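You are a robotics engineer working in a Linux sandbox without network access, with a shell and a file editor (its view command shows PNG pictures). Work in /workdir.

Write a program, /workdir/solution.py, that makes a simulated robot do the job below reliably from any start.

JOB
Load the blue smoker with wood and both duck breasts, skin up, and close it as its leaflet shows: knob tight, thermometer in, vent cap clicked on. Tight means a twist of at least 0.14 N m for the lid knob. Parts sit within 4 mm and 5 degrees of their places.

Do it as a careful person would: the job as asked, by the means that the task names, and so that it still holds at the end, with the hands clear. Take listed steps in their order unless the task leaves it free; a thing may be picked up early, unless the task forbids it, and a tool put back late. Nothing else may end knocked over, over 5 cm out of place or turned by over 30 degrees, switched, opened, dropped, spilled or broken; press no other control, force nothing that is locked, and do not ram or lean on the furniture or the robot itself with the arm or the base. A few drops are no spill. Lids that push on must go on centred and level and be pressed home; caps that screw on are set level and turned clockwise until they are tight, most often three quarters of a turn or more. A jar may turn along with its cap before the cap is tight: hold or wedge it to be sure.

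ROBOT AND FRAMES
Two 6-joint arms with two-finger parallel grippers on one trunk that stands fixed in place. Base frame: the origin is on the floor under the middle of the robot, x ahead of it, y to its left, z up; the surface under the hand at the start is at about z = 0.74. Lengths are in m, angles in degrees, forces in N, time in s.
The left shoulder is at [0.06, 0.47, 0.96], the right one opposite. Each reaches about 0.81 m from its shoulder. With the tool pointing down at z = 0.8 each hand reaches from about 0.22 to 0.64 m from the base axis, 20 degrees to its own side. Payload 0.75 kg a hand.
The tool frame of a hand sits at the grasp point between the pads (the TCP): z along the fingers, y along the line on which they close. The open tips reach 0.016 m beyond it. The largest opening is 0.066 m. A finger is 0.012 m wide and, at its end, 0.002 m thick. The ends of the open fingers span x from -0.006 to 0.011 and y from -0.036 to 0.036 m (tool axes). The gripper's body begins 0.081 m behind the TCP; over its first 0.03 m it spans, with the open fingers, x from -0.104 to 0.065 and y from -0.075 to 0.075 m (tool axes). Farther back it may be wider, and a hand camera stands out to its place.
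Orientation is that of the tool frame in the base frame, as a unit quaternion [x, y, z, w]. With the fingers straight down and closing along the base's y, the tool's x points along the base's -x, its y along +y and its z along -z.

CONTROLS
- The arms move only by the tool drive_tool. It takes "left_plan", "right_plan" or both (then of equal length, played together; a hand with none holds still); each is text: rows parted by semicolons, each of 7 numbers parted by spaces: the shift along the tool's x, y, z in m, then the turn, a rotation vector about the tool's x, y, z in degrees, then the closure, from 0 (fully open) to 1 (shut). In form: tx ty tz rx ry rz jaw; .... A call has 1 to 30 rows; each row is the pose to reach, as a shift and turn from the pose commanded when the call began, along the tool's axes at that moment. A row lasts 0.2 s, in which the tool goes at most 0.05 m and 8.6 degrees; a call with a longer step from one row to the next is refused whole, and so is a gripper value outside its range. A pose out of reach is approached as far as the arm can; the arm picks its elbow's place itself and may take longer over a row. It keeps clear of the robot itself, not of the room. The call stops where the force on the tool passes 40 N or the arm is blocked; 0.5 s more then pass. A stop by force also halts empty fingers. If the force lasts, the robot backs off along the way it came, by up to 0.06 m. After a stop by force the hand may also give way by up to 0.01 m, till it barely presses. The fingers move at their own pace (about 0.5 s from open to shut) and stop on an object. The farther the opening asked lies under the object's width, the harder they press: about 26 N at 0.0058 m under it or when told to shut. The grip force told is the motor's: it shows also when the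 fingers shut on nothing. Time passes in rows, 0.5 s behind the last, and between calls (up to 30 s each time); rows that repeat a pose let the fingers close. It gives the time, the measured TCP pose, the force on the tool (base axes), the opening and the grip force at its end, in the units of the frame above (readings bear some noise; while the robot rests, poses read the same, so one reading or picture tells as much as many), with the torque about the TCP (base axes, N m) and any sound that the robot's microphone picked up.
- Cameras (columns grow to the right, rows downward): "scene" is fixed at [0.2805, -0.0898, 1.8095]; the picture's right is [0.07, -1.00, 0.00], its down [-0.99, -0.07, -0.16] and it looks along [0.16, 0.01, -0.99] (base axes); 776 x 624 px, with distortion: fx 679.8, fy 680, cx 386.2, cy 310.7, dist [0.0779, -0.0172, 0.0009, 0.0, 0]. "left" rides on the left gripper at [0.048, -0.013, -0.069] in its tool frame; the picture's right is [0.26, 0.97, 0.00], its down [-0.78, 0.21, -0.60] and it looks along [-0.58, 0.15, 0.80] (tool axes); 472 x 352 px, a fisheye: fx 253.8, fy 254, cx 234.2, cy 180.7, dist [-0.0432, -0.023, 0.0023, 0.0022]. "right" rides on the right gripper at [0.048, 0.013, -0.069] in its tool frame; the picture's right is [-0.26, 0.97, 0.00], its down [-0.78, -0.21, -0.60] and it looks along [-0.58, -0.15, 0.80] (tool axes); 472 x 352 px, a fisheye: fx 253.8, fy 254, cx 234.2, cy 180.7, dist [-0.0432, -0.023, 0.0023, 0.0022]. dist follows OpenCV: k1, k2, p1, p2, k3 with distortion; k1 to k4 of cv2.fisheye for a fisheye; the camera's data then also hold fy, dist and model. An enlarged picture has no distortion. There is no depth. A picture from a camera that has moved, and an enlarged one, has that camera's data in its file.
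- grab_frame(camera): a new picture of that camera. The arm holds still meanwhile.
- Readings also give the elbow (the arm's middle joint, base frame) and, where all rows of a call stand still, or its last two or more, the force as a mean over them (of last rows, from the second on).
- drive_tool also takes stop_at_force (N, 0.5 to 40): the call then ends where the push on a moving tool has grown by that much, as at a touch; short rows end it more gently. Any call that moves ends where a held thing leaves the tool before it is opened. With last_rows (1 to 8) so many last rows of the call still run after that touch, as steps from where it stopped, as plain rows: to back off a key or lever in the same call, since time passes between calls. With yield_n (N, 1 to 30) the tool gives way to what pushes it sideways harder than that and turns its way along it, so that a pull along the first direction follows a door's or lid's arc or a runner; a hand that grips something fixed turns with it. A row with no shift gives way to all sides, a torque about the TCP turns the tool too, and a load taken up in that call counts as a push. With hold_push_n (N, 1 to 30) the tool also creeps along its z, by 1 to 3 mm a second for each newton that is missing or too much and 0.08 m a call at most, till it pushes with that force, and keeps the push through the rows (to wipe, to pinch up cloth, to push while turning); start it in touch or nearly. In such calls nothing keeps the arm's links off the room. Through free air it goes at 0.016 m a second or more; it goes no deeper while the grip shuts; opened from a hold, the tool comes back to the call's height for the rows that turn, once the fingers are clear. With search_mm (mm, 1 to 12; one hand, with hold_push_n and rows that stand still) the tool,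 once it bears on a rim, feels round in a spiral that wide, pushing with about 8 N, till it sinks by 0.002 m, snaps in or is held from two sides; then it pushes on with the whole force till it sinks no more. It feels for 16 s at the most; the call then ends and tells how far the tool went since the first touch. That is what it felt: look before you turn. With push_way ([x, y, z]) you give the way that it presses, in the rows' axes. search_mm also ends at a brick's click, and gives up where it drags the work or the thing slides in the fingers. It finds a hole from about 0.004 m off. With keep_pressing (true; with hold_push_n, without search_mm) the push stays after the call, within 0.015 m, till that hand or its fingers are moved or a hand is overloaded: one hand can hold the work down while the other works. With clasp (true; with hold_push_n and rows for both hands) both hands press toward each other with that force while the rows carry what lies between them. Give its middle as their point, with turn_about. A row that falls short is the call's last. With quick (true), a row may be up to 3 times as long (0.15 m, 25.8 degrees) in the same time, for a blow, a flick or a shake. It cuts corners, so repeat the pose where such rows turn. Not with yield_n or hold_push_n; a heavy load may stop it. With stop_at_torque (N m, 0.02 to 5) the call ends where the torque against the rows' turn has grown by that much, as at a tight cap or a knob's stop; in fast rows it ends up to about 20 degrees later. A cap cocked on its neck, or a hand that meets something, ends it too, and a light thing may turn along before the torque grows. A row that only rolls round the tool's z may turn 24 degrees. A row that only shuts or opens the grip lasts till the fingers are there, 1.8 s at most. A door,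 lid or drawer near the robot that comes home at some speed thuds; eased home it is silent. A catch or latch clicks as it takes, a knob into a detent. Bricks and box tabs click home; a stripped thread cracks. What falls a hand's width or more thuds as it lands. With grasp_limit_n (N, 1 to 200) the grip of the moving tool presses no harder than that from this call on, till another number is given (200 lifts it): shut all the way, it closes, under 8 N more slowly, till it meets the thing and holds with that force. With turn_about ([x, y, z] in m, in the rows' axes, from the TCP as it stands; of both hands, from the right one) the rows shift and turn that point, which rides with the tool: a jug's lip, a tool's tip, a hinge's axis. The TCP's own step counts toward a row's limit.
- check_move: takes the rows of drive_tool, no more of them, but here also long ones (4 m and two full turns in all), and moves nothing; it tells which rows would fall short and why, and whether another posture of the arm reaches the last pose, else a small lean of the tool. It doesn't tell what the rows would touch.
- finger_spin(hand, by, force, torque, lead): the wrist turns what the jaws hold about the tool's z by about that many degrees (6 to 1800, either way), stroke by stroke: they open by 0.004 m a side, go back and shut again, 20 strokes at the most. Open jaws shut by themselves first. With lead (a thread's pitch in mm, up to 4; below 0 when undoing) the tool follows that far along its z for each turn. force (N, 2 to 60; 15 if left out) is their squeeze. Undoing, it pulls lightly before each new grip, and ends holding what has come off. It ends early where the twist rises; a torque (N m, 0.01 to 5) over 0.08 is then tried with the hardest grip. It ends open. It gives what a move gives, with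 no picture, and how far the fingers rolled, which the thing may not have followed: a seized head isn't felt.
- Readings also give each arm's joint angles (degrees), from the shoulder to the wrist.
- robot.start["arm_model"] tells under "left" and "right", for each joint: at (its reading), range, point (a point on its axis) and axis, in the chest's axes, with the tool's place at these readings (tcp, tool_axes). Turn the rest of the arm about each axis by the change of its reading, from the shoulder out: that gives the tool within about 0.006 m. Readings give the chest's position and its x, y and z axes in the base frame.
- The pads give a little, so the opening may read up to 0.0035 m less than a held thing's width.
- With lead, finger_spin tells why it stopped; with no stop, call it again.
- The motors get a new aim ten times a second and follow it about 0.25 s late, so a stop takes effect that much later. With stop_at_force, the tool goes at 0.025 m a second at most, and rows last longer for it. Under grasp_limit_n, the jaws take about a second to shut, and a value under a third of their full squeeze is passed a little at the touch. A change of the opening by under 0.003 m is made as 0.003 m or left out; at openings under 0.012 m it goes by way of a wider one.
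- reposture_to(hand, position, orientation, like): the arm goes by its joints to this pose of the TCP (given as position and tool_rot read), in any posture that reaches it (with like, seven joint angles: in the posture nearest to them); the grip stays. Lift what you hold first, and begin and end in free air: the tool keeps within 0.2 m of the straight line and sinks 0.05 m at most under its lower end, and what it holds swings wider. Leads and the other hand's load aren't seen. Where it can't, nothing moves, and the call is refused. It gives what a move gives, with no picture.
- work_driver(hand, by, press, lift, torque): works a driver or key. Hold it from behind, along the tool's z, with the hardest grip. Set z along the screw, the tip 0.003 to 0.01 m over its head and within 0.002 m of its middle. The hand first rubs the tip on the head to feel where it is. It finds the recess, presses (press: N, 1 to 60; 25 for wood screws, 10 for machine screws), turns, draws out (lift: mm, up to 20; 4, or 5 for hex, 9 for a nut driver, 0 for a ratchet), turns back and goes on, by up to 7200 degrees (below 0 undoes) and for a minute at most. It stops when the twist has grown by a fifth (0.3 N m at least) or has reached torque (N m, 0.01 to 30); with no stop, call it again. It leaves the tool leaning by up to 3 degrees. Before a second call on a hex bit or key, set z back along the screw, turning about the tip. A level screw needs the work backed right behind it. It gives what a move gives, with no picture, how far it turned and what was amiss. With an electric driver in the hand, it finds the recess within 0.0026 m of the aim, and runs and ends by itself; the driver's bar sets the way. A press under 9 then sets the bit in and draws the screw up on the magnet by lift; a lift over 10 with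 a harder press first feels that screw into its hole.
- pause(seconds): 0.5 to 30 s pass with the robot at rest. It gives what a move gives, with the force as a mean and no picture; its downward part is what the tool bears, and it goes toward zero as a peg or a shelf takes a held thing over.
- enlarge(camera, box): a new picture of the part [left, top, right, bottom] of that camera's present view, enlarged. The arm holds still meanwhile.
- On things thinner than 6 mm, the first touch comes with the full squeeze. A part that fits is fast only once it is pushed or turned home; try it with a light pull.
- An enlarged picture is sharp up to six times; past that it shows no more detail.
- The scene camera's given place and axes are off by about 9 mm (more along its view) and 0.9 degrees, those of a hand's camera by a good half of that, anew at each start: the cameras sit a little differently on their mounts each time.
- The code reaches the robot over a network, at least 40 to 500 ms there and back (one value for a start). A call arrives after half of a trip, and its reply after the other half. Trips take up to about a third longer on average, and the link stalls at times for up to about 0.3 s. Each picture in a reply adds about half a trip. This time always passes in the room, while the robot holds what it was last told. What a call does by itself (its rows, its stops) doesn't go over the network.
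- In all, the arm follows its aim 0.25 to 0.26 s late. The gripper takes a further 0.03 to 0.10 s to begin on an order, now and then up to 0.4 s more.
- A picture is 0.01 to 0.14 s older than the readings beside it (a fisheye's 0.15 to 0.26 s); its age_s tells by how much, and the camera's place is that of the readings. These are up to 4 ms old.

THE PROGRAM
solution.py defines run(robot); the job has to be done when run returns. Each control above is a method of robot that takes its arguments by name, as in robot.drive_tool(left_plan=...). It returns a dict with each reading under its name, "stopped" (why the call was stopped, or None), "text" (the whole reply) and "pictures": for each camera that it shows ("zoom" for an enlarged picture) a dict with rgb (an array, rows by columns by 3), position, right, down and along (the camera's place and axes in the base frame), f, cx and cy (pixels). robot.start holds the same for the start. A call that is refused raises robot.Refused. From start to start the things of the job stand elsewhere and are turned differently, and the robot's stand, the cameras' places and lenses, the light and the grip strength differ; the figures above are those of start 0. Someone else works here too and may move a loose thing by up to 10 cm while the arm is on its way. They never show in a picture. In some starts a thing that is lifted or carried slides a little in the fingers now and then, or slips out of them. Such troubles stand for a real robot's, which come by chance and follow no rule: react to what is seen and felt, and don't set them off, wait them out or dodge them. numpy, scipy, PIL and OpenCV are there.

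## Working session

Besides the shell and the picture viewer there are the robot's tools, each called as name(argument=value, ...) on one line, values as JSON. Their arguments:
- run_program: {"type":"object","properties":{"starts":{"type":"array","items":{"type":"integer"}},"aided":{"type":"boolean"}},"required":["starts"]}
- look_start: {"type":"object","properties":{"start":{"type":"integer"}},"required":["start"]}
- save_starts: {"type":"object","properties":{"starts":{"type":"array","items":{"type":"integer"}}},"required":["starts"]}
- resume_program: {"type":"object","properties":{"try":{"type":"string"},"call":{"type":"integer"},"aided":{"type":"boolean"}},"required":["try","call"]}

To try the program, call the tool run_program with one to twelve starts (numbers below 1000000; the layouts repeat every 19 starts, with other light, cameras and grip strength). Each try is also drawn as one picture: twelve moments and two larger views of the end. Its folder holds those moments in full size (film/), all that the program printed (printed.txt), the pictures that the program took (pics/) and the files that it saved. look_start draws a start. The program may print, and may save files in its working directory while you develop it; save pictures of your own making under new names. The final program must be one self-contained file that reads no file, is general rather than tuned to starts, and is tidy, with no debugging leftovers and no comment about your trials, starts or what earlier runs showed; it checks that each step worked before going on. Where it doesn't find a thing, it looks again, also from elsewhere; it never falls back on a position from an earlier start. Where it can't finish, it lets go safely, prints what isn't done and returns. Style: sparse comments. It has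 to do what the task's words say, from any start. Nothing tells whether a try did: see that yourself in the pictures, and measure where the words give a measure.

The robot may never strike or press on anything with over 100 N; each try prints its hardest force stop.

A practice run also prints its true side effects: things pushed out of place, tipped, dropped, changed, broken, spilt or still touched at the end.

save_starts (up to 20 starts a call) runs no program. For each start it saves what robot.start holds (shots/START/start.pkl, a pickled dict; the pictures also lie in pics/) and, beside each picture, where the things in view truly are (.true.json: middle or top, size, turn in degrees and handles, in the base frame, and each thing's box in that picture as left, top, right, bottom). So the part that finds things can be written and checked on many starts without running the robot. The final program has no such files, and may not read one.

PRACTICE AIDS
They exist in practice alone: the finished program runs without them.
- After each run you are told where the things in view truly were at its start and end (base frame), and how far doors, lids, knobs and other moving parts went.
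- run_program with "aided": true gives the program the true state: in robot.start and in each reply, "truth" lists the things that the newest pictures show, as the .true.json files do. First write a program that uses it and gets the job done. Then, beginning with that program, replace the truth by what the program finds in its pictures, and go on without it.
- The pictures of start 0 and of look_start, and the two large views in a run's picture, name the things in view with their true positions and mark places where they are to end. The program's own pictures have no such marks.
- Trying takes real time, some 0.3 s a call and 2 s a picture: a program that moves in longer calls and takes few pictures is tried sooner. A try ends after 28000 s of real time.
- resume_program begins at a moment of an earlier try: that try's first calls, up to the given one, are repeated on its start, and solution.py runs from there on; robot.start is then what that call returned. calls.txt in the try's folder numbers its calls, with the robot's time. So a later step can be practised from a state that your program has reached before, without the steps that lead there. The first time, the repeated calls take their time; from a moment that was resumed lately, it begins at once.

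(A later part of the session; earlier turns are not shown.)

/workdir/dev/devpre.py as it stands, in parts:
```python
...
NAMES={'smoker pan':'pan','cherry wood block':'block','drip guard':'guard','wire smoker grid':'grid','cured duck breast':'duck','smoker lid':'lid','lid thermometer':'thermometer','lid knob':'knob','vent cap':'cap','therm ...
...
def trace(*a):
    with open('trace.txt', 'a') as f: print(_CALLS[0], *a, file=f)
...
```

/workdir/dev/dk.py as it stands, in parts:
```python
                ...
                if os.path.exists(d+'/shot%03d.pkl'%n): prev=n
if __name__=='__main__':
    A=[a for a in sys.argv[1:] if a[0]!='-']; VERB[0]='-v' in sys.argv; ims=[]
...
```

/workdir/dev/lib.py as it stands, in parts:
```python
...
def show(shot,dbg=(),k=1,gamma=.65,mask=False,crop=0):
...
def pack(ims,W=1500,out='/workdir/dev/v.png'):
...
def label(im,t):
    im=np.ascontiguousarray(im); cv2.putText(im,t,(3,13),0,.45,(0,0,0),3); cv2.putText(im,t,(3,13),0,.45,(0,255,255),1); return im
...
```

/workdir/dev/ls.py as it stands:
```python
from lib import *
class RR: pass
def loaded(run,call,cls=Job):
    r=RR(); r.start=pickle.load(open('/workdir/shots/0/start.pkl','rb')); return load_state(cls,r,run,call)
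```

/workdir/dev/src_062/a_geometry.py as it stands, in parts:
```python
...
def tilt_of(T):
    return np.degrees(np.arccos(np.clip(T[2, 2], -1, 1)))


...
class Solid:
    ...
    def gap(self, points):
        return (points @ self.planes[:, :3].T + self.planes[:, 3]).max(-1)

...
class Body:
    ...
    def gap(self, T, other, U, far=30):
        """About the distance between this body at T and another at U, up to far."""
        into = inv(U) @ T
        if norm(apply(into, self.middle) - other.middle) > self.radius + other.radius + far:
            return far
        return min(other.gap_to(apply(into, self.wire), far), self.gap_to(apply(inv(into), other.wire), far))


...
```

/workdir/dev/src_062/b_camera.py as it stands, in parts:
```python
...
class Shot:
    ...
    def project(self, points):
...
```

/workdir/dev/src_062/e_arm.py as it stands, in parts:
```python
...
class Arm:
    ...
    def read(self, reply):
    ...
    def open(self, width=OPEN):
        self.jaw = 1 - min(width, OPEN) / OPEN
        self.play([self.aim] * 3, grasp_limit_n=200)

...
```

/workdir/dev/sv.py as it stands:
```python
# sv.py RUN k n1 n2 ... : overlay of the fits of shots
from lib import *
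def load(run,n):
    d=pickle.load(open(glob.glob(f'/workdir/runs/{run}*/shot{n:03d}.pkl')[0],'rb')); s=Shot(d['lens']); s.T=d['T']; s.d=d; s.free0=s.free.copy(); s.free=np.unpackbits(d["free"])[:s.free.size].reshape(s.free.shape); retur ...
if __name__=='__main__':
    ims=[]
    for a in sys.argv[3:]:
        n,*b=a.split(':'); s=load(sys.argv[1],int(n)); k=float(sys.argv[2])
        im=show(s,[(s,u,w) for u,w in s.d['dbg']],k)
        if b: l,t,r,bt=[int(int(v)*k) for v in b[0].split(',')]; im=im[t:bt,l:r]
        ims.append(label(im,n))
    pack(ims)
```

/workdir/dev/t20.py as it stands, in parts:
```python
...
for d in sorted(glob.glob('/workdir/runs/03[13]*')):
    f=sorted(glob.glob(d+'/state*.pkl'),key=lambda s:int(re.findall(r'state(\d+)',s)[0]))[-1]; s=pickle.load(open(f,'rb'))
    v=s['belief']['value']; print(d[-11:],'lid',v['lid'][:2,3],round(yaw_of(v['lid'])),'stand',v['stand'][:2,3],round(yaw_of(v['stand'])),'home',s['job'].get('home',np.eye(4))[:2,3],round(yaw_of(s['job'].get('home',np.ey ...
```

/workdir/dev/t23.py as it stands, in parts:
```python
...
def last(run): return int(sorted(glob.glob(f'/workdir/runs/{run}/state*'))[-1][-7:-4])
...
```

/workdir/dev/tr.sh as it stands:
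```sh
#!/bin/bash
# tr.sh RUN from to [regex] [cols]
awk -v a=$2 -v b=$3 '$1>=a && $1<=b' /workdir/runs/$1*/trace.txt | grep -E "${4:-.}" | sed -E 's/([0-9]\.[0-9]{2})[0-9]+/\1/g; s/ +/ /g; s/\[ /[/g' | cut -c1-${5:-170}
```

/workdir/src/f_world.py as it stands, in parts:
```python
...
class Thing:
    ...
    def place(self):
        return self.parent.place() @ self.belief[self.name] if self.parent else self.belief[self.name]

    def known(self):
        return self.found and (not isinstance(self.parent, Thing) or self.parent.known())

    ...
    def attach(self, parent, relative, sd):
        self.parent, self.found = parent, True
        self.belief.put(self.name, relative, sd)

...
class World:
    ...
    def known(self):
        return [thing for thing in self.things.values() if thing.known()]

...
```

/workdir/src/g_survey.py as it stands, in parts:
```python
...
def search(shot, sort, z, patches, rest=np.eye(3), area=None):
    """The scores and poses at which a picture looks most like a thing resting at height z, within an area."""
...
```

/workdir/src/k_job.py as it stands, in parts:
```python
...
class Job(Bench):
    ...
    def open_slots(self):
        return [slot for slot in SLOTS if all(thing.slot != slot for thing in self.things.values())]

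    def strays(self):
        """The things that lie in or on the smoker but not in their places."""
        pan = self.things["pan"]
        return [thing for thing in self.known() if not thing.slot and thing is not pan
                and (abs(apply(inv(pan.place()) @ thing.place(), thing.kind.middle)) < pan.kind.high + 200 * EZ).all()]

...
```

run_program(starts=[223,224,225,226,227,228,229,230,231,232,233,234], aided=true)

```text
start 223: the program ran to its end; ended at 648 s after 450 calls; force stops 0; side effects: none; picture: runs/064_start223/film.png
truly, at the start (base frame, m): smoker pan middle [0.603, 0.168, 0.771], turned -93.0 degrees; cherry wood block middle [0.355, -0.147, 0.748], turned 88.0 degrees; cherry wood block middle [0.433, -0.037, 0.748], turned -65.0 degrees; cherry wood block middle [0.329, -0.257, 0.748], turned -77.0 degrees; drip guard middle [0.585, 0.006, 0.758], turned -95.0 degrees; wire smoker grid middle [0.57, -0.152, 0.755], turned -86.0 degrees; cured duck breast middle [0.399, 0.337, 0.761], turned -106.0 degrees; cured duck breast middle [0.365, 0.197, 0.761], turned -102.0 degrees; smoker lid middle [0.587, 0.355, 0.766], turned -92.0 degrees; lid thermometer middle [0.39, 0.077, 0.772], turned -61.0 degrees; lid knob middle [0.276, -0.031, 0.754], turned 84.0 degrees; vent cap middle [0.409, 0.042, 0.788], turned 119.0 degrees; thermometer stand middle [0.399, 0.062, 0.76], turned -61.0 degrees; smoked duck chunk middle [0.449, -0.274, 0.762], turned 99.0 degrees; narrow meat board middle [0.382, 0.267, 0.744], turned -104.0 degrees; smoked duck chunk middle [0.523, -0.274, 0.762], turned 90.0 degrees
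truly, at the end (base frame, m): smoker pan middle [0.305, -0.006, 0.771], turned -89.0 degrees; cherry wood block middle [0.361, -0.005, 0.752], turned -88.0 degrees; cherry wood block middle [0.306, -0.006, 0.752], turned 90.0 degrees; cherry wood block middle [0.249, -0.006, 0.752], turned 91.0 degrees; drip guard middle [0.281, -0.153, 0.766], turned -90.0 degrees; wire smoker grid middle [0.57, -0.152, 0.755], turned -86.0 degrees; cured duck breast middle [0.399, 0.337, 0.761], turned -106.0 degrees; cured duck breast middle [0.365, 0.197, 0.761], turned -102.0 degrees; smoker lid middle [0.587, 0.355, 0.766], turned -92.0 degrees; lid thermometer middle [0.432, 0.155, 0.772], turned -104.0 degrees; vent cap middle [0.441, 0.118, 0.788], turned 94.0 degrees
Setback: forced drop of the stand.
Setback: the pan is not where it was.
Setback: forced drop of the guard.
Setback: no hand can move the guard.
Setback: no hand can move the guard.
Setback: no hand can move the guard.
Setback: no hand can move the guard.
Setback: no hand can move the guard.
Setback: no hand can move the guard.
Not done: put in the guard, put in the grid, put in the duck, put in the duck, put in the lid, put in the knob, put in the cap, put in the thermometer, tighten the knob, click the cap on, put the stand back.

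start 224: the program ran to its end; ended at 1520 s after 1057 calls; force stops 0; side effects: none; picture: runs/064_start224/film.png
truly, at the start (base frame, m): smoker pan middle [0.599, 0.066, 0.771], turned -82.0 degrees; cherry wood block middle [0.312, -0.303, 0.748], turned 30.0 degrees; cherry wood block middle [0.396, -0.091, 0.748], turned -89.0 degrees; cherry wood block middle [0.353, -0.224, 0.748], turned 93.0 degrees; drip guard middle [0.615, -0.094, 0.758], turned -89.0 degrees; wire smoker grid middle [0.607, -0.253, 0.755], turned -90.0 degrees; cured duck breast middle [0.376, 0.236, 0.761], turned -83.0 degrees; cured duck breast middle [0.398, 0.094, 0.761], turned -79.0 degrees; smoker lid middle [0.597, 0.255, 0.766], turned -89.0 degrees; lid thermometer middle [0.466, -0.065, 0.772], turned -107.0 degrees; lid knob middle [0.368, -0.162, 0.754], turned -32.0 degrees; vent cap middle [0.455, -0.104, 0.788], turned 73.0 degrees; narrow meat board middle [0.387, 0.165, 0.744], turned -81.0 degrees; thermometer stand middle [0.461, -0.082, 0.76], turned -107.0 degrees; smoked duck chunk middle [0.449, -0.374, 0.762], turned 99.0 degrees; smoked duck chunk middle [0.523, -0.374, 0.762], turned 90.0 degrees
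truly, at the end (base frame, m): smoker pan middle [0.297, -0.063, 0.771], turned -90.0 degrees; smoker lid middle [0.297, -0.062, 0.821], turned -90.0 degrees; lid thermometer middle [0.38, -0.061, 0.835], turned -90.0 degrees; lid knob middle [0.297, -0.062, 0.849], turned 22.0 degrees; vent cap middle [0.227, -0.062, 0.844], turned -8.0 degrees
Setback: forced drop of the stand.
Setback: forced drop of the guard.
Setback: forced drop of the duck.
The smoker is loaded and closed.

start 225: the program ran to its end; ended at 1508 s after 805 calls; force stops 0; side effects: none; picture: runs/064_start225/film.png
truly, at the start (base frame, m): smoker pan middle [0.606, 0.178, 0.771], turned -85.0 degrees; cherry wood block middle [0.413, -0.064, 0.748], turned 129.0 degrees; cherry wood block middle [0.328, -0.035, 0.748], turned 4.0 degrees; cherry wood block middle [0.327, -0.093, 0.748], turned 99.0 degrees; drip guard middle [0.6, 0.013, 0.758], turned -90.0 degrees; wire smoker grid middle [0.57, -0.133, 0.755], turned -92.0 degrees; cured duck breast middle [0.369, 0.344, 0.761], turned -85.0 degrees; cured duck breast middle [0.387, 0.201, 0.761], turned -81.0 degrees; smoker lid middle [0.597, 0.347, 0.766], turned -92.0 degrees; lid thermometer middle [0.418, 0.04, 0.772], turned -98.0 degrees; lid knob middle [0.289, 0.028, 0.754], turned 68.0 degrees; vent cap middle [0.413, 0.0, 0.788], turned 82.0 degrees; thermometer stand middle [0.416, 0.022, 0.76], turned -98.0 degrees; narrow meat board middle [0.378, 0.273, 0.744], turned -83.0 degrees; smoked duck chunk middle [0.449, -0.274, 0.762], turned 99.0 degrees; smoked duck chunk middle [0.523, -0.274, 0.762], turned 90.0 degrees
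truly, at the end (base frame, m): smoker pan middle [0.303, 0.021, 0.771], turned -91.0 degrees; drip guard middle [0.303, 0.021, 0.762], turned -91.0 degrees; wire smoker grid middle [0.302, 0.022, 0.801], turned -91.0 degrees; cured duck breast middle [0.363, 0.145, 0.761], turned -98.0 degrees; cured duck breast middle [0.349, 0.021, 0.803], turned -91.0 degrees; smoker lid middle [0.597, 0.347, 0.766], turned -92.0 degrees; lid thermometer middle [0.267, 0.194, 0.772], turned -90.0 degrees; lid knob middle [0.307, 0.137, 0.754], turned 67.0 degrees; vent cap middle [0.266, 0.155, 0.788], turned 90.0 degrees; thermometer stand middle [0.267, 0.177, 0.76], turned -90.0 degrees
Setback: the left arm stopped: stopped in row 5 (left hand): the held thing left the tool; the commanded pose is now the measured one.
Setback: forced drop of the guard.
Setback: forced drop of the duck.
Setback: the duck is not where it was.
Setback: the duck is not where it was.
Setback: no hand can move the duck.
Setback: no hand can move the duck.
Setback: no hand can move the duck.
Setback: no hand can move the duck.
Setback: no hand can move the duck.
Setback: no hand can move the duck.
Not done: put in the duck, put in the lid, put in the knob, put in the cap, put in the thermometer, tighten the knob, click the cap on, put the stand back.

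start 226: the program ran to its end; ended at 969 s after 669 calls; force stops 0; side effects: none; picture: runs/064_start226/film.png
truly, at the start (base frame, m): smoker pan middle [0.608, 0.077, 0.771], turned -90.0 degrees; cherry wood block middle [0.365, -0.125, 0.748], turned 10.0 degrees; cherry wood block middle [0.309, -0.303, 0.748], turned -113.0 degrees; cherry wood block middle [0.444, -0.17, 0.748], turned 41.0 degrees; drip guard middle [0.611, -0.098, 0.758], turned -81.0 degrees; wire smoker grid middle [0.616, -0.251, 0.755], turned 91.0 degrees; cured duck breast middle [0.358, 0.196, 0.761], turned -93.0 degrees; cured duck breast middle [0.356, 0.052, 0.761], turned -89.0 degrees; smoker lid middle [0.593, 0.253, 0.766], turned -99.0 degrees; lid thermometer middle [0.439, -0.046, 0.772], turned -99.0 degrees; lid knob middle [0.38, -0.258, 0.754], turned 130.0 degrees; vent cap middle [0.433, -0.086, 0.788], turned 81.0 degrees; thermometer stand middle [0.436, -0.064, 0.76], turned -99.0 degrees; narrow meat board middle [0.357, 0.124, 0.744], turned -91.0 degrees; smoked duck chunk middle [0.449, -0.374, 0.762], turned 99.0 degrees; smoked duck chunk middle [0.523, -0.374, 0.762], turned 90.0 degrees
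truly, at the end (base frame, m): smoker pan middle [0.302, -0.101, 0.771], turned -89.0 degrees; drip guard middle [0.301, -0.102, 0.762], turned -89.0 degrees; wire smoker grid middle [0.301, -0.1, 0.801], turned 91.0 degrees; cured duck breast middle [0.302, 0.032, 0.753], turned -91.0 degrees; cured duck breast middle [0.349, -0.101, 0.803], turned -89.0 degrees; smoker lid middle [0.593, 0.253, 0.766], turned -99.0 degrees; lid thermometer middle [0.262, -0.227, 0.772], turned -80.0 degrees; lid knob middle [0.38, -0.258, 0.754], turned 130.0 degrees; vent cap middle [0.258, -0.271, 0.788], turned 92.0 degrees; thermometer stand middle [0.263, -0.245, 0.76], turned -89.0 degrees; narrow meat board middle [0.363, 0.125, 0.744], turned -89.0 degrees
Setback: forced drop of the stand.
Setback: forced drop of the guard.
Setback: forced drop of the duck.
Setback: no hand can move the duck.
Setback: no hand can move the duck.
Setback: no hand can move the duck.
Setback: no hand can move the duck.
Setback: no hand can move the duck.
Setback: no hand can move the duck.
Not done: put in the duck, put in the lid, put in the knob, put in the cap, put in the thermometer, tighten the knob, click the cap on, put the stand back.

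start 227: the program ran to its end; ended at 1314 s after 897 calls; force stops 0; side effects: none; picture: runs/064_start227/film.png
truly, at the start (base frame, m): smoker pan middle [0.587, -0.032, 0.771], turned -92.0 degrees; cherry wood block middle [0.336, 0.023, 0.748], turned 103.0 degrees; cherry wood block middle [0.419, -0.367, 0.748], turned -87.0 degrees; cherry wood block middle [0.431, -0.259, 0.748], turned 137.0 degrees; drip guard middle [0.597, -0.188, 0.758], turned -90.0 degrees; wire smoker grid middle [0.587, -0.348, 0.755], turned -81.0 degrees; cured duck breast middle [0.431, 0.152, 0.761], turned -92.0 degrees; cured duck breast middle [0.431, 0.008, 0.761], turned -88.0 degrees; smoker lid middle [0.59, 0.167, 0.766], turned -85.0 degrees; lid thermometer middle [0.403, -0.147, 0.772], turned -126.0 degrees; lid knob middle [0.305, -0.259, 0.754], turned -52.0 degrees; vent cap middle [0.379, -0.179, 0.788], turned 54.0 degrees; thermometer stand middle [0.392, -0.162, 0.76], turned -126.0 degrees; smoked duck chunk middle [0.449, -0.474, 0.762], turned 99.0 degrees; narrow meat board middle [0.431, 0.08, 0.744], turned -90.0 degrees; smoked duck chunk middle [0.523, -0.474, 0.762], turned 90.0 degrees
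truly, at the end (base frame, m): smoker pan middle [0.296, -0.148, 0.771], turned -90.0 degrees; wire smoker grid middle [0.298, -0.149, 0.801], turned 90.0 degrees; cured duck breast middle [0.251, -0.147, 0.803], turned -91.0 degrees; cured duck breast middle [0.344, -0.147, 0.803], turned -90.0 degrees; smoker lid middle [0.297, -0.148, 0.821], turned -90.0 degrees; lid thermometer middle [0.381, -0.147, 0.835], turned -90.0 degrees; lid knob middle [0.297, -0.148, 0.849], turned 160.0 degrees; vent cap middle [0.227, -0.147, 0.844], turned -46.0 degrees
Setback: the right arm stopped: stopped in row 1 (right hand): the held thing left the tool; the commanded pose is now the measured one.
Setback: forced drop of the guard.
Setback: forced drop of the duck.
Setback: forced drop of the lid.
The duck is 5.8 mm and 0.9 degrees off its place.
The smoker is loaded and closed.

start 228: the program ran to its end; ended at 1394 s after 878 calls; force stops 0; side effects: none; picture: runs/064_start228/film.png
truly, at the start (base frame, m): smoker pan middle [0.594, -0.033, 0.771], turned -82.0 degrees; cherry wood block middle [0.305, -0.028, 0.748], turned -79.0 degrees; cherry wood block middle [0.445, -0.31, 0.748], turned 103.0 degrees; cherry wood block middle [0.44, -0.25, 0.748], turned 71.0 degrees; drip guard middle [0.597, -0.188, 0.758], turned -90.0 degrees; wire smoker grid middle [0.6, -0.352, 0.755], turned -81.0 degrees; cured duck breast middle [0.428, 0.173, 0.761], turned -94.0 degrees; cured duck breast middle [0.424, 0.029, 0.761], turned -90.0 degrees; smoker lid middle [0.596, 0.158, 0.766], turned -86.0 degrees; lid thermometer middle [0.384, -0.121, 0.772], turned -70.0 degrees; lid knob middle [0.378, -0.308, 0.754], turned 99.0 degrees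; vent cap middle [0.397, -0.159, 0.788], turned 110.0 degrees; smoked duck chunk middle [0.449, -0.474, 0.762], turned 99.0 degrees; smoked duck chunk middle [0.523, -0.474, 0.762], turned 90.0 degrees; thermometer stand middle [0.39, -0.138, 0.76], turned -70.0 degrees; smoked duck chunk middle [0.597, -0.474, 0.762], turned -102.0 degrees
truly, at the end (base frame, m): smoker pan middle [0.296, -0.125, 0.771], turned -89.0 degrees; smoker lid middle [0.296, -0.124, 0.821], turned -89.0 degrees; lid thermometer middle [0.379, -0.123, 0.835], turned -90.0 degrees; lid knob middle [0.296, -0.124, 0.849], turned 3.0 degrees; vent cap middle [0.226, -0.125, 0.844], turned 92.0 degrees
Setback: forced drop of the stand.
Setback: the pan is not where it was.
Setback: forced drop of the guard.
Setback: forced drop of the duck.
The smoker is loaded and closed.

start 229: the program ran to its end; ended at 1020 s after 723 calls; force stops 0; side effects: none; picture: runs/064_start229/film.png
truly, at the start (base frame, m): smoker pan middle [0.591, 0.065, 0.771], turned -91.0 degrees; cherry wood block middle [0.47, -0.051, 0.748], turned 79.0 degrees; cherry wood block middle [0.352, -0.181, 0.748], turned 134.0 degrees; cherry wood block middle [0.369, -0.258, 0.748], turned -73.0 degrees; drip guard middle [0.602, -0.086, 0.758], turned -89.0 degrees; wire smoker grid middle [0.544, -0.238, 0.755], turned -87.0 degrees; cured duck breast middle [0.424, 0.248, 0.761], turned -104.0 degrees; cured duck breast middle [0.395, 0.107, 0.761], turned -100.0 degrees; smoker lid middle [0.589, 0.232, 0.766], turned -89.0 degrees; lid thermometer middle [0.398, -0.06, 0.772], turned -85.0 degrees; lid knob middle [0.295, -0.261, 0.754], turned 142.0 degrees; vent cap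 middle [0.402, -0.1, 0.788], turned 95.0 degrees; narrow meat board middle [0.409, 0.178, 0.744], turned -102.0 degrees; thermometer stand middle [0.4, -0.078, 0.76], turned -85.0 degrees; smoked duck chunk middle [0.449, -0.374, 0.762], turned 99.0 degrees
truly, at the end (base frame, m): smoker pan middle [0.296, -0.05, 0.771], turned -90.0 degrees; drip guard middle [0.295, -0.049, 0.762], turned -90.0 degrees; wire smoker grid middle [0.297, -0.05, 0.801], turned 90.0 degrees; cured duck breast middle [0.327, 0.094, 0.753], turned -85.0 degrees; cured duck breast middle [0.344, -0.051, 0.803], turned -90.0 degrees; smoker lid middle [0.589, 0.232, 0.766], turned -89.0 degrees; lid thermometer middle [0.279, 0.101, 0.772], turned -84.0 degrees; lid knob middle [0.301, -0.339, 0.754], turned 142.0 degrees; vent cap middle [0.28, 0.061, 0.788], turned 95.0 degrees; thermometer stand middle [0.279, 0.083, 0.76], turned -85.0 degrees
Setback: forced drop of the stand.
Setback: the block is not where it was.
The block is 2.9 mm and 0.2 degrees off its place.
Setback: forced drop of the guard.
Setback: forced drop of the duck.
Setback: no hand can move the duck.
Setback: no hand can move the duck.
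Setback: no hand can move the duck.
Setback: no hand can move the duck.
Setback: no hand can move the duck.
Setback: no hand can move the duck.
Setback: no hand can move the duck.
Not done: put in the duck, put in the lid, put in the knob, put in the cap, put in the thermometer, tighten the knob, click the cap on, put the stand back.

start 230: the program ran to its end; ended at 965 s after 627 calls; force stops 0; side effects: none; picture: runs/064_start230/film.png
truly, at the start (base frame, m): smoker pan middle [0.603, 0.077, 0.771], turned -92.0 degrees; cherry wood block middle [0.347, -0.001, 0.748], turned 99.0 degrees; cherry wood block middle [0.378, -0.324, 0.748], turned -120.0 degrees; cherry wood block middle [0.277, -0.161, 0.748], turned 34.0 degrees; drip guard middle [0.57, -0.08, 0.758], turned -86.0 degrees; wire smoker grid middle [0.528, -0.241, 0.755], turned -82.0 degrees; cured duck breast middle [0.432, 0.269, 0.761], turned -92.0 degrees; cured duck breast middle [0.431, 0.125, 0.761], turned -88.0 degrees; smoker lid middle [0.6, 0.255, 0.766], turned 90.0 degrees; lid thermometer middle [0.406, -0.068, 0.772], turned -60.0 degrees; lid knob middle [0.298, -0.283, 0.754], turned 64.0 degrees; vent cap middle [0.427, -0.103, 0.788], turned 120.0 degrees; thermometer stand middle [0.416, -0.084, 0.76], turned -60.0 degrees; smoked duck chunk middle [0.449, -0.374, 0.762], turned 99.0 degrees; smoked duck chunk middle [0.523, -0.374, 0.762], turned 90.0 degrees; narrow meat board middle [0.432, 0.197, 0.744], turned -90.0 degrees
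truly, at the end (base frame, m): smoker pan middle [0.302, -0.031, 0.771], turned -90.0 degrees; drip guard middle [0.302, -0.031, 0.762], turned -91.0 degrees; wire smoker grid middle [0.303, -0.031, 0.801], turned 90.0 degrees; cured duck breast middle [0.347, -0.031, 0.803], turned -90.0 degrees; cured duck breast middle [0.262, -0.023, 0.803], turned -90.0 degrees; smoker lid middle [0.6, 0.255, 0.766], turned 90.0 degrees; lid thermometer middle [0.372, -0.169, 0.772], turned -90.0 degrees; lid knob middle [0.298, -0.283, 0.754], turned 64.0 degrees; vent cap middle [0.373, -0.218, 0.788], turned 105.0 degrees; thermometer stand middle [0.372, -0.188, 0.76], turned -90.0 degrees
Setback: forced drop of the stand.
Setback: forced drop of the guard.
Setback: forced drop of the duck.
Setback: no hand can move the duck.
Setback: no hand can move the duck.
Setback: no hand can move the duck.
Setback: no hand can move the duck.
Setback: no hand can move the duck.
Setback: no hand can move the duck.
Not done: put in the duck, put in the lid, put in the knob, put in the cap, put in the thermometer, tighten the knob, click the cap on, put the stand back.

start 231: the program ran to its end; ended at 1983 s after 1371 calls; force stops 0; side effects: none; picture: runs/064_start231/film.png
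truly, at the start (base frame, m): smoker pan middle [0.587, 0.066, 0.771], turned -88.0 degrees; cherry wood block middle [0.383, -0.21, 0.748], turned -95.0 degrees; cherry wood block middle [0.33, -0.076, 0.748], turned -69.0 degrees; cherry wood block middle [0.439, -0.209, 0.748], turned 155.0 degrees; drip guard middle [0.583, -0.099, 0.758], turned -91.0 degrees; wire smoker grid middle [0.599, -0.25, 0.755], turned -88.0 degrees; cured duck breast middle [0.394, 0.267, 0.761], turned -85.0 degrees; cured duck breast middle [0.412, 0.125, 0.761], turned -81.0 degrees; smoker lid middle [0.591, 0.262, 0.766], turned -96.0 degrees; lid thermometer middle [0.441, -0.072, 0.772], turned -107.0 degrees; lid knob middle [0.294, -0.327, 0.754], turned 175.0 degrees; vent cap middle [0.429, -0.11, 0.788], turned 73.0 degrees; thermometer stand middle [0.436, -0.089, 0.76], turned -107.0 degrees; narrow meat board middle [0.403, 0.196, 0.744], turned -83.0 degrees; smoked duck chunk middle [0.449, -0.374, 0.762], turned 99.0 degrees; smoked duck chunk middle [0.523, -0.374, 0.762], turned 90.0 degrees
truly, at the end (base frame, m): smoker pan middle [0.295, -0.036, 0.771], turned -90.0 degrees; drip guard middle [0.296, -0.036, 0.762], turned -90.0 degrees; wire smoker grid middle [0.294, -0.031, 0.803], turned -90.0 degrees; cured duck breast middle [0.337, -0.042, 0.802], turned -89.0 degrees; cured duck breast middle [0.247, -0.039, 0.803], turned -91.0 degrees; smoker lid middle [0.596, 0.26, 0.766], turned -97.0 degrees; lid thermometer middle [0.3, -0.165, 0.772], turned -107.0 degrees; lid knob middle [0.276, -0.342, 0.754], turned 173.0 degrees; vent cap middle [0.3, -0.207, 0.788], turned 97.0 degrees; thermometer stand middle [0.3, -0.184, 0.76], turned -91.0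 degrees
Setback: forced drop of the stand.
Setback: forced drop of the guard.
The block is 3.1 mm and 0.9 degrees off its place.
Setback: forced drop of the duck.
Setback: the right arm stopped: stopped in row 5 (right hand): the held thing left the tool; the commanded pose is now the measured one.
Setback: the lid does not go into its seat.
Setback: the lid does not go into its seat.
Setback: the lid does not go into its seat.
Setback: the lid does not go into its seat.
The duck is 6.6 mm and 1.9 degrees off its place.
Setback: the lid does not go into its seat.
The duck is 6.2 mm and 0.9 degrees off its place.
The duck is 6.4 mm and 1.0 degrees off its place.
The duck is 8.5 mm and 1.4 degrees off its place.
Setback: no hand can move the duck.
Setback: no hand can move the duck.
Setback: no hand can move the duck.
Setback: no hand can move the duck.
Setback: no hand can move the duck.
Setback: no hand can move the duck.
Setback: no hand can move the duck.
Not done: put in the duck, put in the lid, put in the knob, put in the cap, put in the thermometer, tighten the knob, click the cap on, put the stand back.

start 232: the program ran to its end; ended at 1156 s after 693 calls; force stops 0; side effects: none; picture: runs/064_start232/film.png
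truly, at the start (base frame, m): smoker pan middle [0.61, 0.064, 0.771], turned -88.0 degrees; cherry wood block middle [0.331, -0.005, 0.748], turned -20.0 degrees; cherry wood block middle [0.519, -0.069, 0.748], turned -132.0 degrees; cherry wood block middle [0.594, -0.058, 0.748], turned 55.0 degrees; drip guard middle [0.305, -0.191, 0.758], turned -16.0 degrees; wire smoker grid middle [0.571, -0.202, 0.755], turned -94.0 degrees; cured duck breast middle [0.425, 0.245, 0.761], turned -89.0 degrees; cured duck breast middle [0.433, 0.102, 0.761], turned -85.0 degrees; smoker lid middle [0.597, 0.242, 0.766], turned -92.0 degrees; lid thermometer middle [0.431, -0.053, 0.772], turned -85.0 degrees; lid knob middle [0.424, -0.285, 0.754], turned 83.0 degrees; vent cap middle [0.434, -0.093, 0.788], turned 95.0 degrees; thermometer stand middle [0.432, -0.071, 0.76], turned -85.0 degrees; narrow meat board middle [0.429, 0.174, 0.744], turned -87.0 degrees; smoked duck chunk middle [0.449, -0.374, 0.762], turned 99.0 degrees; smoked duck chunk middle [0.523, -0.374, 0.762], turned 90.0 degrees
truly, at the end (base frame, m): smoker pan middle [0.295, -0.055, 0.771], turned -90.0 degrees; drip guard middle [0.295, -0.054, 0.762], turned -89.0 degrees; wire smoker grid middle [0.295, -0.055, 0.801], turned 90.0 degrees; cured duck breast middle [0.374, 0.088, 0.753], turned -88.0 degrees; cured duck breast middle [0.342, -0.055, 0.803], turned -89.0 degrees; smoker lid middle [0.597, 0.242, 0.766], turned -92.0 degrees; lid thermometer middle [0.427, -0.181, 0.772], turned -90.0 degrees; lid knob middle [0.424, -0.285, 0.754], turned 83.0 degrees; vent cap middle [0.427, -0.22, 0.788], turned 89.0 degrees
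Setback: the guard is not where it was.
Setback: forced drop of the guard.
Setback: the grid is not seen in the hand.
Setback: forced drop of the duck.
Setback: no hand can move the duck.
Setback: no hand can move the duck.
Setback: no hand can move the duck.
Setback: no hand can move the duck.
Setback: no hand can move the duck.
Setback: no hand can move the duck.
Setback: no hand can move the duck.
Not done: put in the duck, put in the lid, put in the knob, put in the cap, put in the thermometer, tighten the knob, click the cap on, put the stand back.

start 233: the program ran to its end; ended at 867 s after 556 calls; force stops 0; side effects: none; picture: runs/064_start233/film.png
truly, at the start (base frame, m): smoker pan middle [0.599, 0.115, 0.771], turned -82.0 degrees; cherry wood block middle [0.339, 0.116, 0.748], turned 110.0 degrees; cherry wood block middle [0.426, -0.236, 0.748], turned 125.0 degrees; cherry wood block middle [0.318, 0.031, 0.748], turned -24.0 degrees; drip guard middle [0.612, -0.048, 0.758], turned -90.0 degrees; wire smoker grid middle [0.592, -0.2, 0.755], turned -91.0 degrees; cured duck breast middle [0.431, 0.302, 0.761], turned -92.0 degrees; cured duck breast middle [0.431, 0.158, 0.761], turned -88.0 degrees; smoker lid middle [0.587, 0.299, 0.766], turned -87.0 degrees; lid thermometer middle [0.421, 0.024, 0.772], turned -77.0 degrees; lid knob middle [0.325, -0.191, 0.754], turned 115.0 degrees; vent cap middle [0.43, -0.014, 0.788], turned 103.0 degrees; thermometer stand middle [0.425, 0.007, 0.76], turned -77.0 degrees; narrow meat board middle [0.431, 0.23, 0.744], turned -90.0 degrees; smoked duck chunk middle [0.449, -0.324, 0.762], turned 99.0 degrees; smoked duck chunk middle [0.523, -0.324, 0.762], turned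 90.0 degrees
truly, at the end (base frame, m): smoker pan middle [0.299, -0.007, 0.771], turned -89.0 degrees; drip guard middle [0.299, -0.007, 0.762], turned -89.0 degrees; wire smoker grid middle [0.3, -0.006, 0.801], turned -89.0 degrees; cured duck breast middle [0.385, 0.154, 0.758], turned -88.0 degrees; cured duck breast middle [0.436, 0.158, 0.761], turned -88.0 degrees; smoker lid middle [0.587, 0.299, 0.766], turned -87.0 degrees; lid thermometer middle [0.262, 0.169, 0.772], turned -91.0 degrees; lid knob middle [0.325, -0.191, 0.754], turned 115.0 degrees; vent cap middle [0.262, 0.129, 0.788], turned 89.0 degrees; thermometer stand middle [0.262, 0.151, 0.76], turned -91.0 degrees
Setback: forced drop of the guard.
Setback: forced drop of the duck.
Setback: no hand can move the duck.
Setback: no hand can move the duck.
Setback: no hand can move the duck.
Setback: no hand can move the duck.
Setback: no hand can move the duck.
Setback: no hand can move the duck.
Not done: put in the duck, put in the duck, put in the lid, put in the knob, put in the cap, put in the thermometer, tighten the knob, click the cap on, put the stand back.

start 234: the program ran to its end; ended at 1846 s after 1039 calls; force stops 0; side effects: none; picture: runs/064_start234/film.png
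truly, at the start (base frame, m): smoker pan middle [0.589, 0.183, 0.771], turned -97.0 degrees; cherry wood block middle [0.375, -0.054, 0.748], turned 80.0 degrees; cherry wood block middle [0.431, 0.106, 0.748], turned 125.0 degrees; cherry wood block middle [0.367, -0.138, 0.748], turned -65.0 degrees; drip guard middle [0.608, 0.016, 0.758], turned -98.0 degrees; wire smoker grid middle [0.606, -0.142, 0.755], turned -87.0 degrees; cured duck breast middle [0.416, 0.374, 0.761], turned -93.0 degrees; cured duck breast middle [0.414, 0.23, 0.761], turned -89.0 degrees; smoker lid middle [0.592, 0.357, 0.766], turned -87.0 degrees; lid thermometer middle [0.426, 0.039, 0.772], turned -129.0 degrees; lid knob middle [0.344, -0.227, 0.754], turned -109.0 degrees; vent cap middle [0.4, 0.007, 0.788], turned 51.0 degrees; narrow meat board middle [0.415, 0.302, 0.744], turned -91.0 degrees; thermometer stand middle [0.414, 0.025, 0.76], turned -129.0 degrees; smoked duck chunk middle [0.449, -0.274, 0.762], turned 99.0 degrees; smoked duck chunk middle [0.523, -0.274, 0.762], turned 90.0 degrees
truly, at the end (base frame, m): smoker pan middle [0.3, 0.013, 0.771], turned -90.0 degrees; smoker lid middle [0.301, 0.012, 0.821], turned -90.0 degrees; lid thermometer middle [0.384, 0.011, 0.835], turned -91.0 degrees; lid knob middle [0.301, 0.012, 0.849], turned 166.0 degrees; vent cap middle [0.231, 0.012, 0.844], turned 90.0 degrees
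Setback: forced drop of the guard.
Setback: the left arm stopped: stopped in row 8 (left hand): the held thing left the tool; the commanded pose is now the measured one.
Setback: forced drop of the duck.
Setback: forced drop of the lid.
The smoker is loaded and closed.
```

```bash
cd /workdir/dev; cat > last.py <<'E'
# last.py RUN.. : crop of the last scene picture of some tries around the pan
from sv import *
import re
ims=[]
for run in sys.argv[1:]:
    d=glob.glob(f'/workdir/runs/{run}*')[0]; n=[int(x) for x in re.findall(r'SURVEY #(\d+)',open(d+'/trace.txt').read())]
    for k in n[::-1]:
        try: s=load(run,k); break
        except IndexError: pass
    P=s.d['state']['pan'][1]; u=s.project(P[:3,3][None]+[[40,30,0]])[0]
    im=show(s,[],1.5); x,y=(u*1.5).astype(int); im=cv2.copyMakeBorder(im,200,200,200,200,0)[y+40:y+360,x+15:x+385]; ims.append(label(im,run[-3:]))
    for t in s.d['truth']:
        so=NAMES.get(t['name'])
        if so in('duck',) or t['tilt']>3: print(run[-3:],so,np.array(t['centre'])*1000,t['yaw'],'tilt',t['tilt'],end=' | ')
    print([(n,v[1][:3,3].round().tolist(),round(tilt_of(v[1])),v[2]) for n,v in s.d['state'].items() if v[0]=='duck' or tilt_of(v[1])>3])
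pack(ims)
E
python3 last.py 064_start{223,225,226,229,230,231,232,233}
```

```text
223 guard [ 281. -153.  766.] -90.0 tilt 5 | 223 duck [399. 337. 761.] -106.0 tilt 0 | 223 duck [365. 197. 761.] -102.0 tilt 0 | [('guard', [274.0, -156.0, 736.0], 5, None), ('duck 1', [398.0, 332.0, 748.0], 0, None), ('duck 2', [362.0, 193.0, 748.0], 0, None)]
225 duck [363. 145. 761.] -98.0 tilt 0 | 225 duck [349.  21. 803.] -91.0 tilt 0 | [('duck 1', [346.0, 23.0, 789.0], 0, 'pan'), ('duck 2', [359.0, 146.0, 739.0], 8, None), ('knob', [306.0, 137.0, 767.0], 179, None)]
226 duck [302.  32. 753.] -91.0 tilt 0 | 226 duck [ 349. -101.  803.] -89.0 tilt 0 | [('duck 1', [345.0, -101.0, 790.0], 0, 'pan'), ('duck 2', [301.0, 32.0, 740.0], 3, None)]
229 duck [327.  94. 753.] -85.0 tilt 180 | 229 duck [344. -51. 803.] -90.0 tilt 0 | [('duck 1', [344.0, -49.0, 789.0], 0, 'pan'), ('duck 2', [327.0, 97.0, 765.0], 179, None)]
230 duck [347. -31. 803.] -90.0 tilt 0 | 230 duck [262. -23. 803.] -90.0 tilt 0 | [('duck 1', [258.0, -21.0, 788.0], 0, None), ('duck 2', [342.0, -29.0, 790.0], 0, 'pan')]
231 grid [294. -31. 803.] -90.0 tilt 14 | 231 duck [337. -42. 802.] -89.0 tilt 14 | 231 duck [247. -39. 803.] -91.0 tilt 14 | [('duck 1', [250.0, -34.0, 790.0], 0, 'pan'), ('duck 2', [339.0, -40.0, 790.0], 0, 'pan')]
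232 duck [374.  88. 753.] -88.0 tilt 0 | 232 duck [342. -55. 803.] -89.0 tilt 0 | [('duck 1', [376.0, 88.0, 740.0], 3, None), ('duck 2', [340.0, -53.0, 790.0], 0, 'pan')]
233 duck [385. 154. 758.] -88.0 tilt 14 | 233 duck [436. 158. 761.] -88.0 tilt 0 | [('duck 1', [431.0, 162.0, 748.0], 0, None), ('duck 2', [384.0, 158.0, 740.0], 4, None)]
```

View /workdir/dev/v.png

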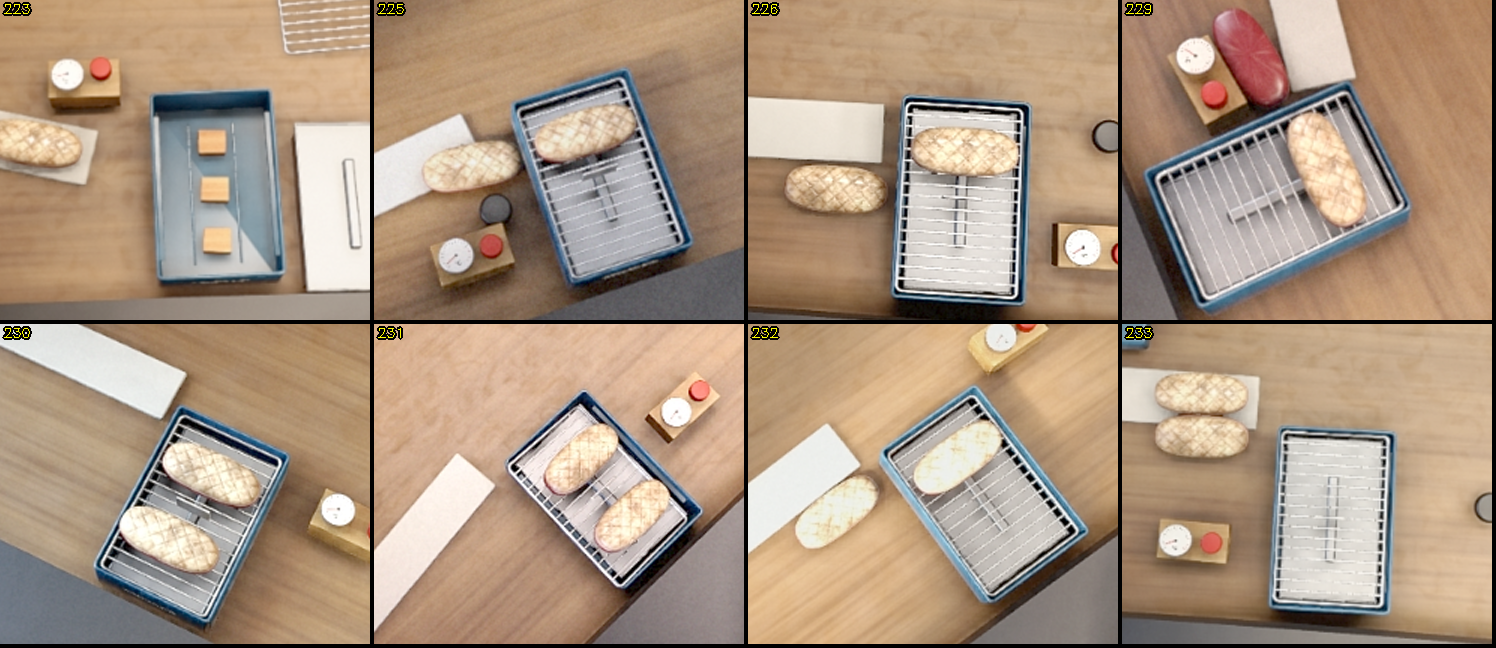

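```bash
cd /workdir/dev; cat > stuck.py <<'E'
# stuck.py RUN.. : what the job would do in the last saved state
from ls import *
import time,re
def laststate(run): return max(int(re.search(r'state(\d+)',f).group(1)) for f in glob.glob(f'/workdir/runs/{run}*/state*.pkl'))
def mock(j):
    def grasp(arm,th,h): print('   GRASP',th.name,arm.name,h.note,h.point,end=' '); j._t=th
    j.grasp=grasp
    def put(arm,parent,goal,via=()):
        print('-> put',parent and parent.name,goal[:3,3],round(tilt_of(goal))); j._t.attach(parent,goal,[1]*6)
    j.put=put
    def shove(th,arm,hold,end,**k): print('   SHOVE',th.name,arm.name,hold.note,'by',(end-th.place())[:3,3]); th.attach(None,end,[1]*6)
    j.shove=shove
if __name__=='__main__':
  for a in sys.argv[1:]:
    run,*c=a.split(':'); j=loaded(run,int(c[0]) if c else laststate(run)); mock(j); slot=j.open_slots()[0]; print(run,slot,'strays',[t.name for t in j.strays()])
    for t in j.known():
        if t.sort==slot[0] and not t.slot:
            T=t.place(); print('  ',t.name,T[:3,3],'tilt %.1f'%tilt_of(T),[(o.name,round(t.kind.gap(T,o.kind,o.place(),30),1)) for o in j.known() if o is not t and t.kind.gap(T,o.kind,o.place(),30)<25])
    for k in range(4):
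        t0=time.time()
        try: j.load(slot)
        except Trouble as e: print('   TROUBLE',e,'%.0fs'%(time.time()-t0)); break
        if slot not in j.open_slots(): break
E
python3 stuck.py 064_start{223,225,226,229,230,232,233}; ./tr.sh 064_start231 0 9999 "GRASP|!!!|FORCED|INSPECT|AUDIT grid|MERIT" 150 | awk '/DROP duck/{f=1} f' | head -20;  ./tr.sh 064_start231 0 9999 "AUDIT grid" 150 | tail -3
```

```text
064_start223 ('guard', 'pan', 0, 3.3) strays []
   guard [ 274.15 -155.51  736.17] tilt 5.4 [('pan', np.float64(23.1)), ('knob', np.float64(-13.1))]
   TROUBLE no hand can move the guard 0s
064_start225 ('duck', 'pan', -46.6, 49.5) strays []
   duck 2 [359.38 146.06 738.9 ] tilt 8.5 [('pan', np.float64(1.7)), ('guard', np.float64(14.2)), ('grid', np.float64(24.9)), ('board', np.float64(-11.1)), ('knob', np.float64(11.4))]
   TROUBLE no hand can move the duck 0s
064_start226 ('duck', 'pan', -46.6, 49.5) strays []
   duck 2 [300.96  32.13 740.17] tilt 2.9 [('pan', np.float64(10.6)), ('guard', np.float64(23.9)), ('board', np.float64(2.5))]
   TROUBLE no hand can move the duck 8s
064_start229 ('duck', 'pan', -46.6, 49.5) strays []
   duck 2 [326.65  96.66 764.98] tilt 179.0 [('pan', np.float64(22.4)), ('stand', np.float64(2.1)), ('thermometer', np.float64(20.9)), ('cap', np.float64(16.5)), ('board', np.float64(1.9))]
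   TROUBLE no hand can move the duck 3s
064_start230 ('duck', 'pan', -46.6, 49.5) strays ['duck 1']
   duck 1 [257.53 -20.86 788.01] tilt 0.0 [('pan', np.float64(0.6)), ('guard', np.float64(7.1)), ('grid', np.float64(-0.3))]
   TROUBLE no hand can move the duck 1s
064_start232 ('duck', 'pan', -46.6, 49.5) strays []
   duck 1 [375.71  88.49 739.64] tilt 3.5 [('pan', np.float64(17.5)), ('board', np.float64(-1.1))]
   TROUBLE no hand can move the duck 0s
064_start233 ('duck', 'pan', 46.6, 49.5) strays []
   duck 1 [430.57 161.89 747.95] tilt 0.0 [('board', np.float64(-0.5)), ('duck 2', np.float64(-0.8))]
   duck 2 [384.02 158.4  739.73] tilt 3.7 [('board', np.float64(-9.1)), ('duck 1', np.float64(-0.8))]
   TROUBLE no hand can move the duck 1s
561 FORCED DROP duck 128 [365.9 93.5 829.3]
563 !!! forced drop of the duck 
572 MERIT duck 2 0.82 0.33
573 INSPECT grid 0.44 [1.2 0.6 46.5] 1.3 0.0
573 AUDIT grid vs pan err [0.7 -6.1 -1.5] yaw 0.0 tilt est 0.2 true 14 true rel [-5. 0. 48.] yaw 0.0
573 GRASP duck 2 right (180, 20, 8) [366.2 93.1 745. ]
589 !!! the right arm stopped: stopped in row 5 (right hand): the held thing left the tool; the commanded pose is now the measured one 
598 MERIT duck 2 0.85 0.33
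599 INSPECT grid 0.47 [-1.5 0.7 46.5] 1.7 0.1
599 AUDIT grid vs pan err [0.7 -3.4 -1.5] yaw -0.1 tilt est 0.2 true 14 true rel [-5. 0. 48.] yaw 0.0
599 GRASP duck 2 right (179, 20, 8) [367.6 94.1 752.1]
654 INSPECT duck 2 0.4 [-1. 47.2 49.6] 1.1 0.7
654 GRASP duck 1 left (0, 0, 8) [413.4 127. 747.9]
693 INSPECT duck 1 0.39 [-0.2 -46.7 49.5] 0.3 0.3
693 INSPECT duck 2 0.43 [-0.4 47.2 49.5] 0.8 0.6
693 GRASP lid left (45, 10, 10) [591.2 266.1 740.1]
776 !!! the lid does not go into its seat 
797 INSPECT duck 1 0.38 [0.1 -46.8 49.5] 0.2 0.7
797 INSPECT duck 2 0.46 [0. 47.3 49.5] 0.7 0.5
797 GRASP lid left (60, 10, 10) [591.9 265.4 740.2]
546 AUDIT grid vs pan err [0.8 -6.1 -1.5] yaw 0.1 tilt est 0.2 true 14 true rel [-5. 0. 48.] yaw 0.0
573 AUDIT grid vs pan err [0.7 -6.1 -1.5] yaw 0.0 tilt est 0.2 true 14 true rel [-5. 0. 48.] yaw 0.0
599 AUDIT grid vs pan err [0.7 -3.4 -1.5] yaw -0.1 tilt est 0.2 true 14 true rel [-5. 0. 48.] yaw 0.0
```

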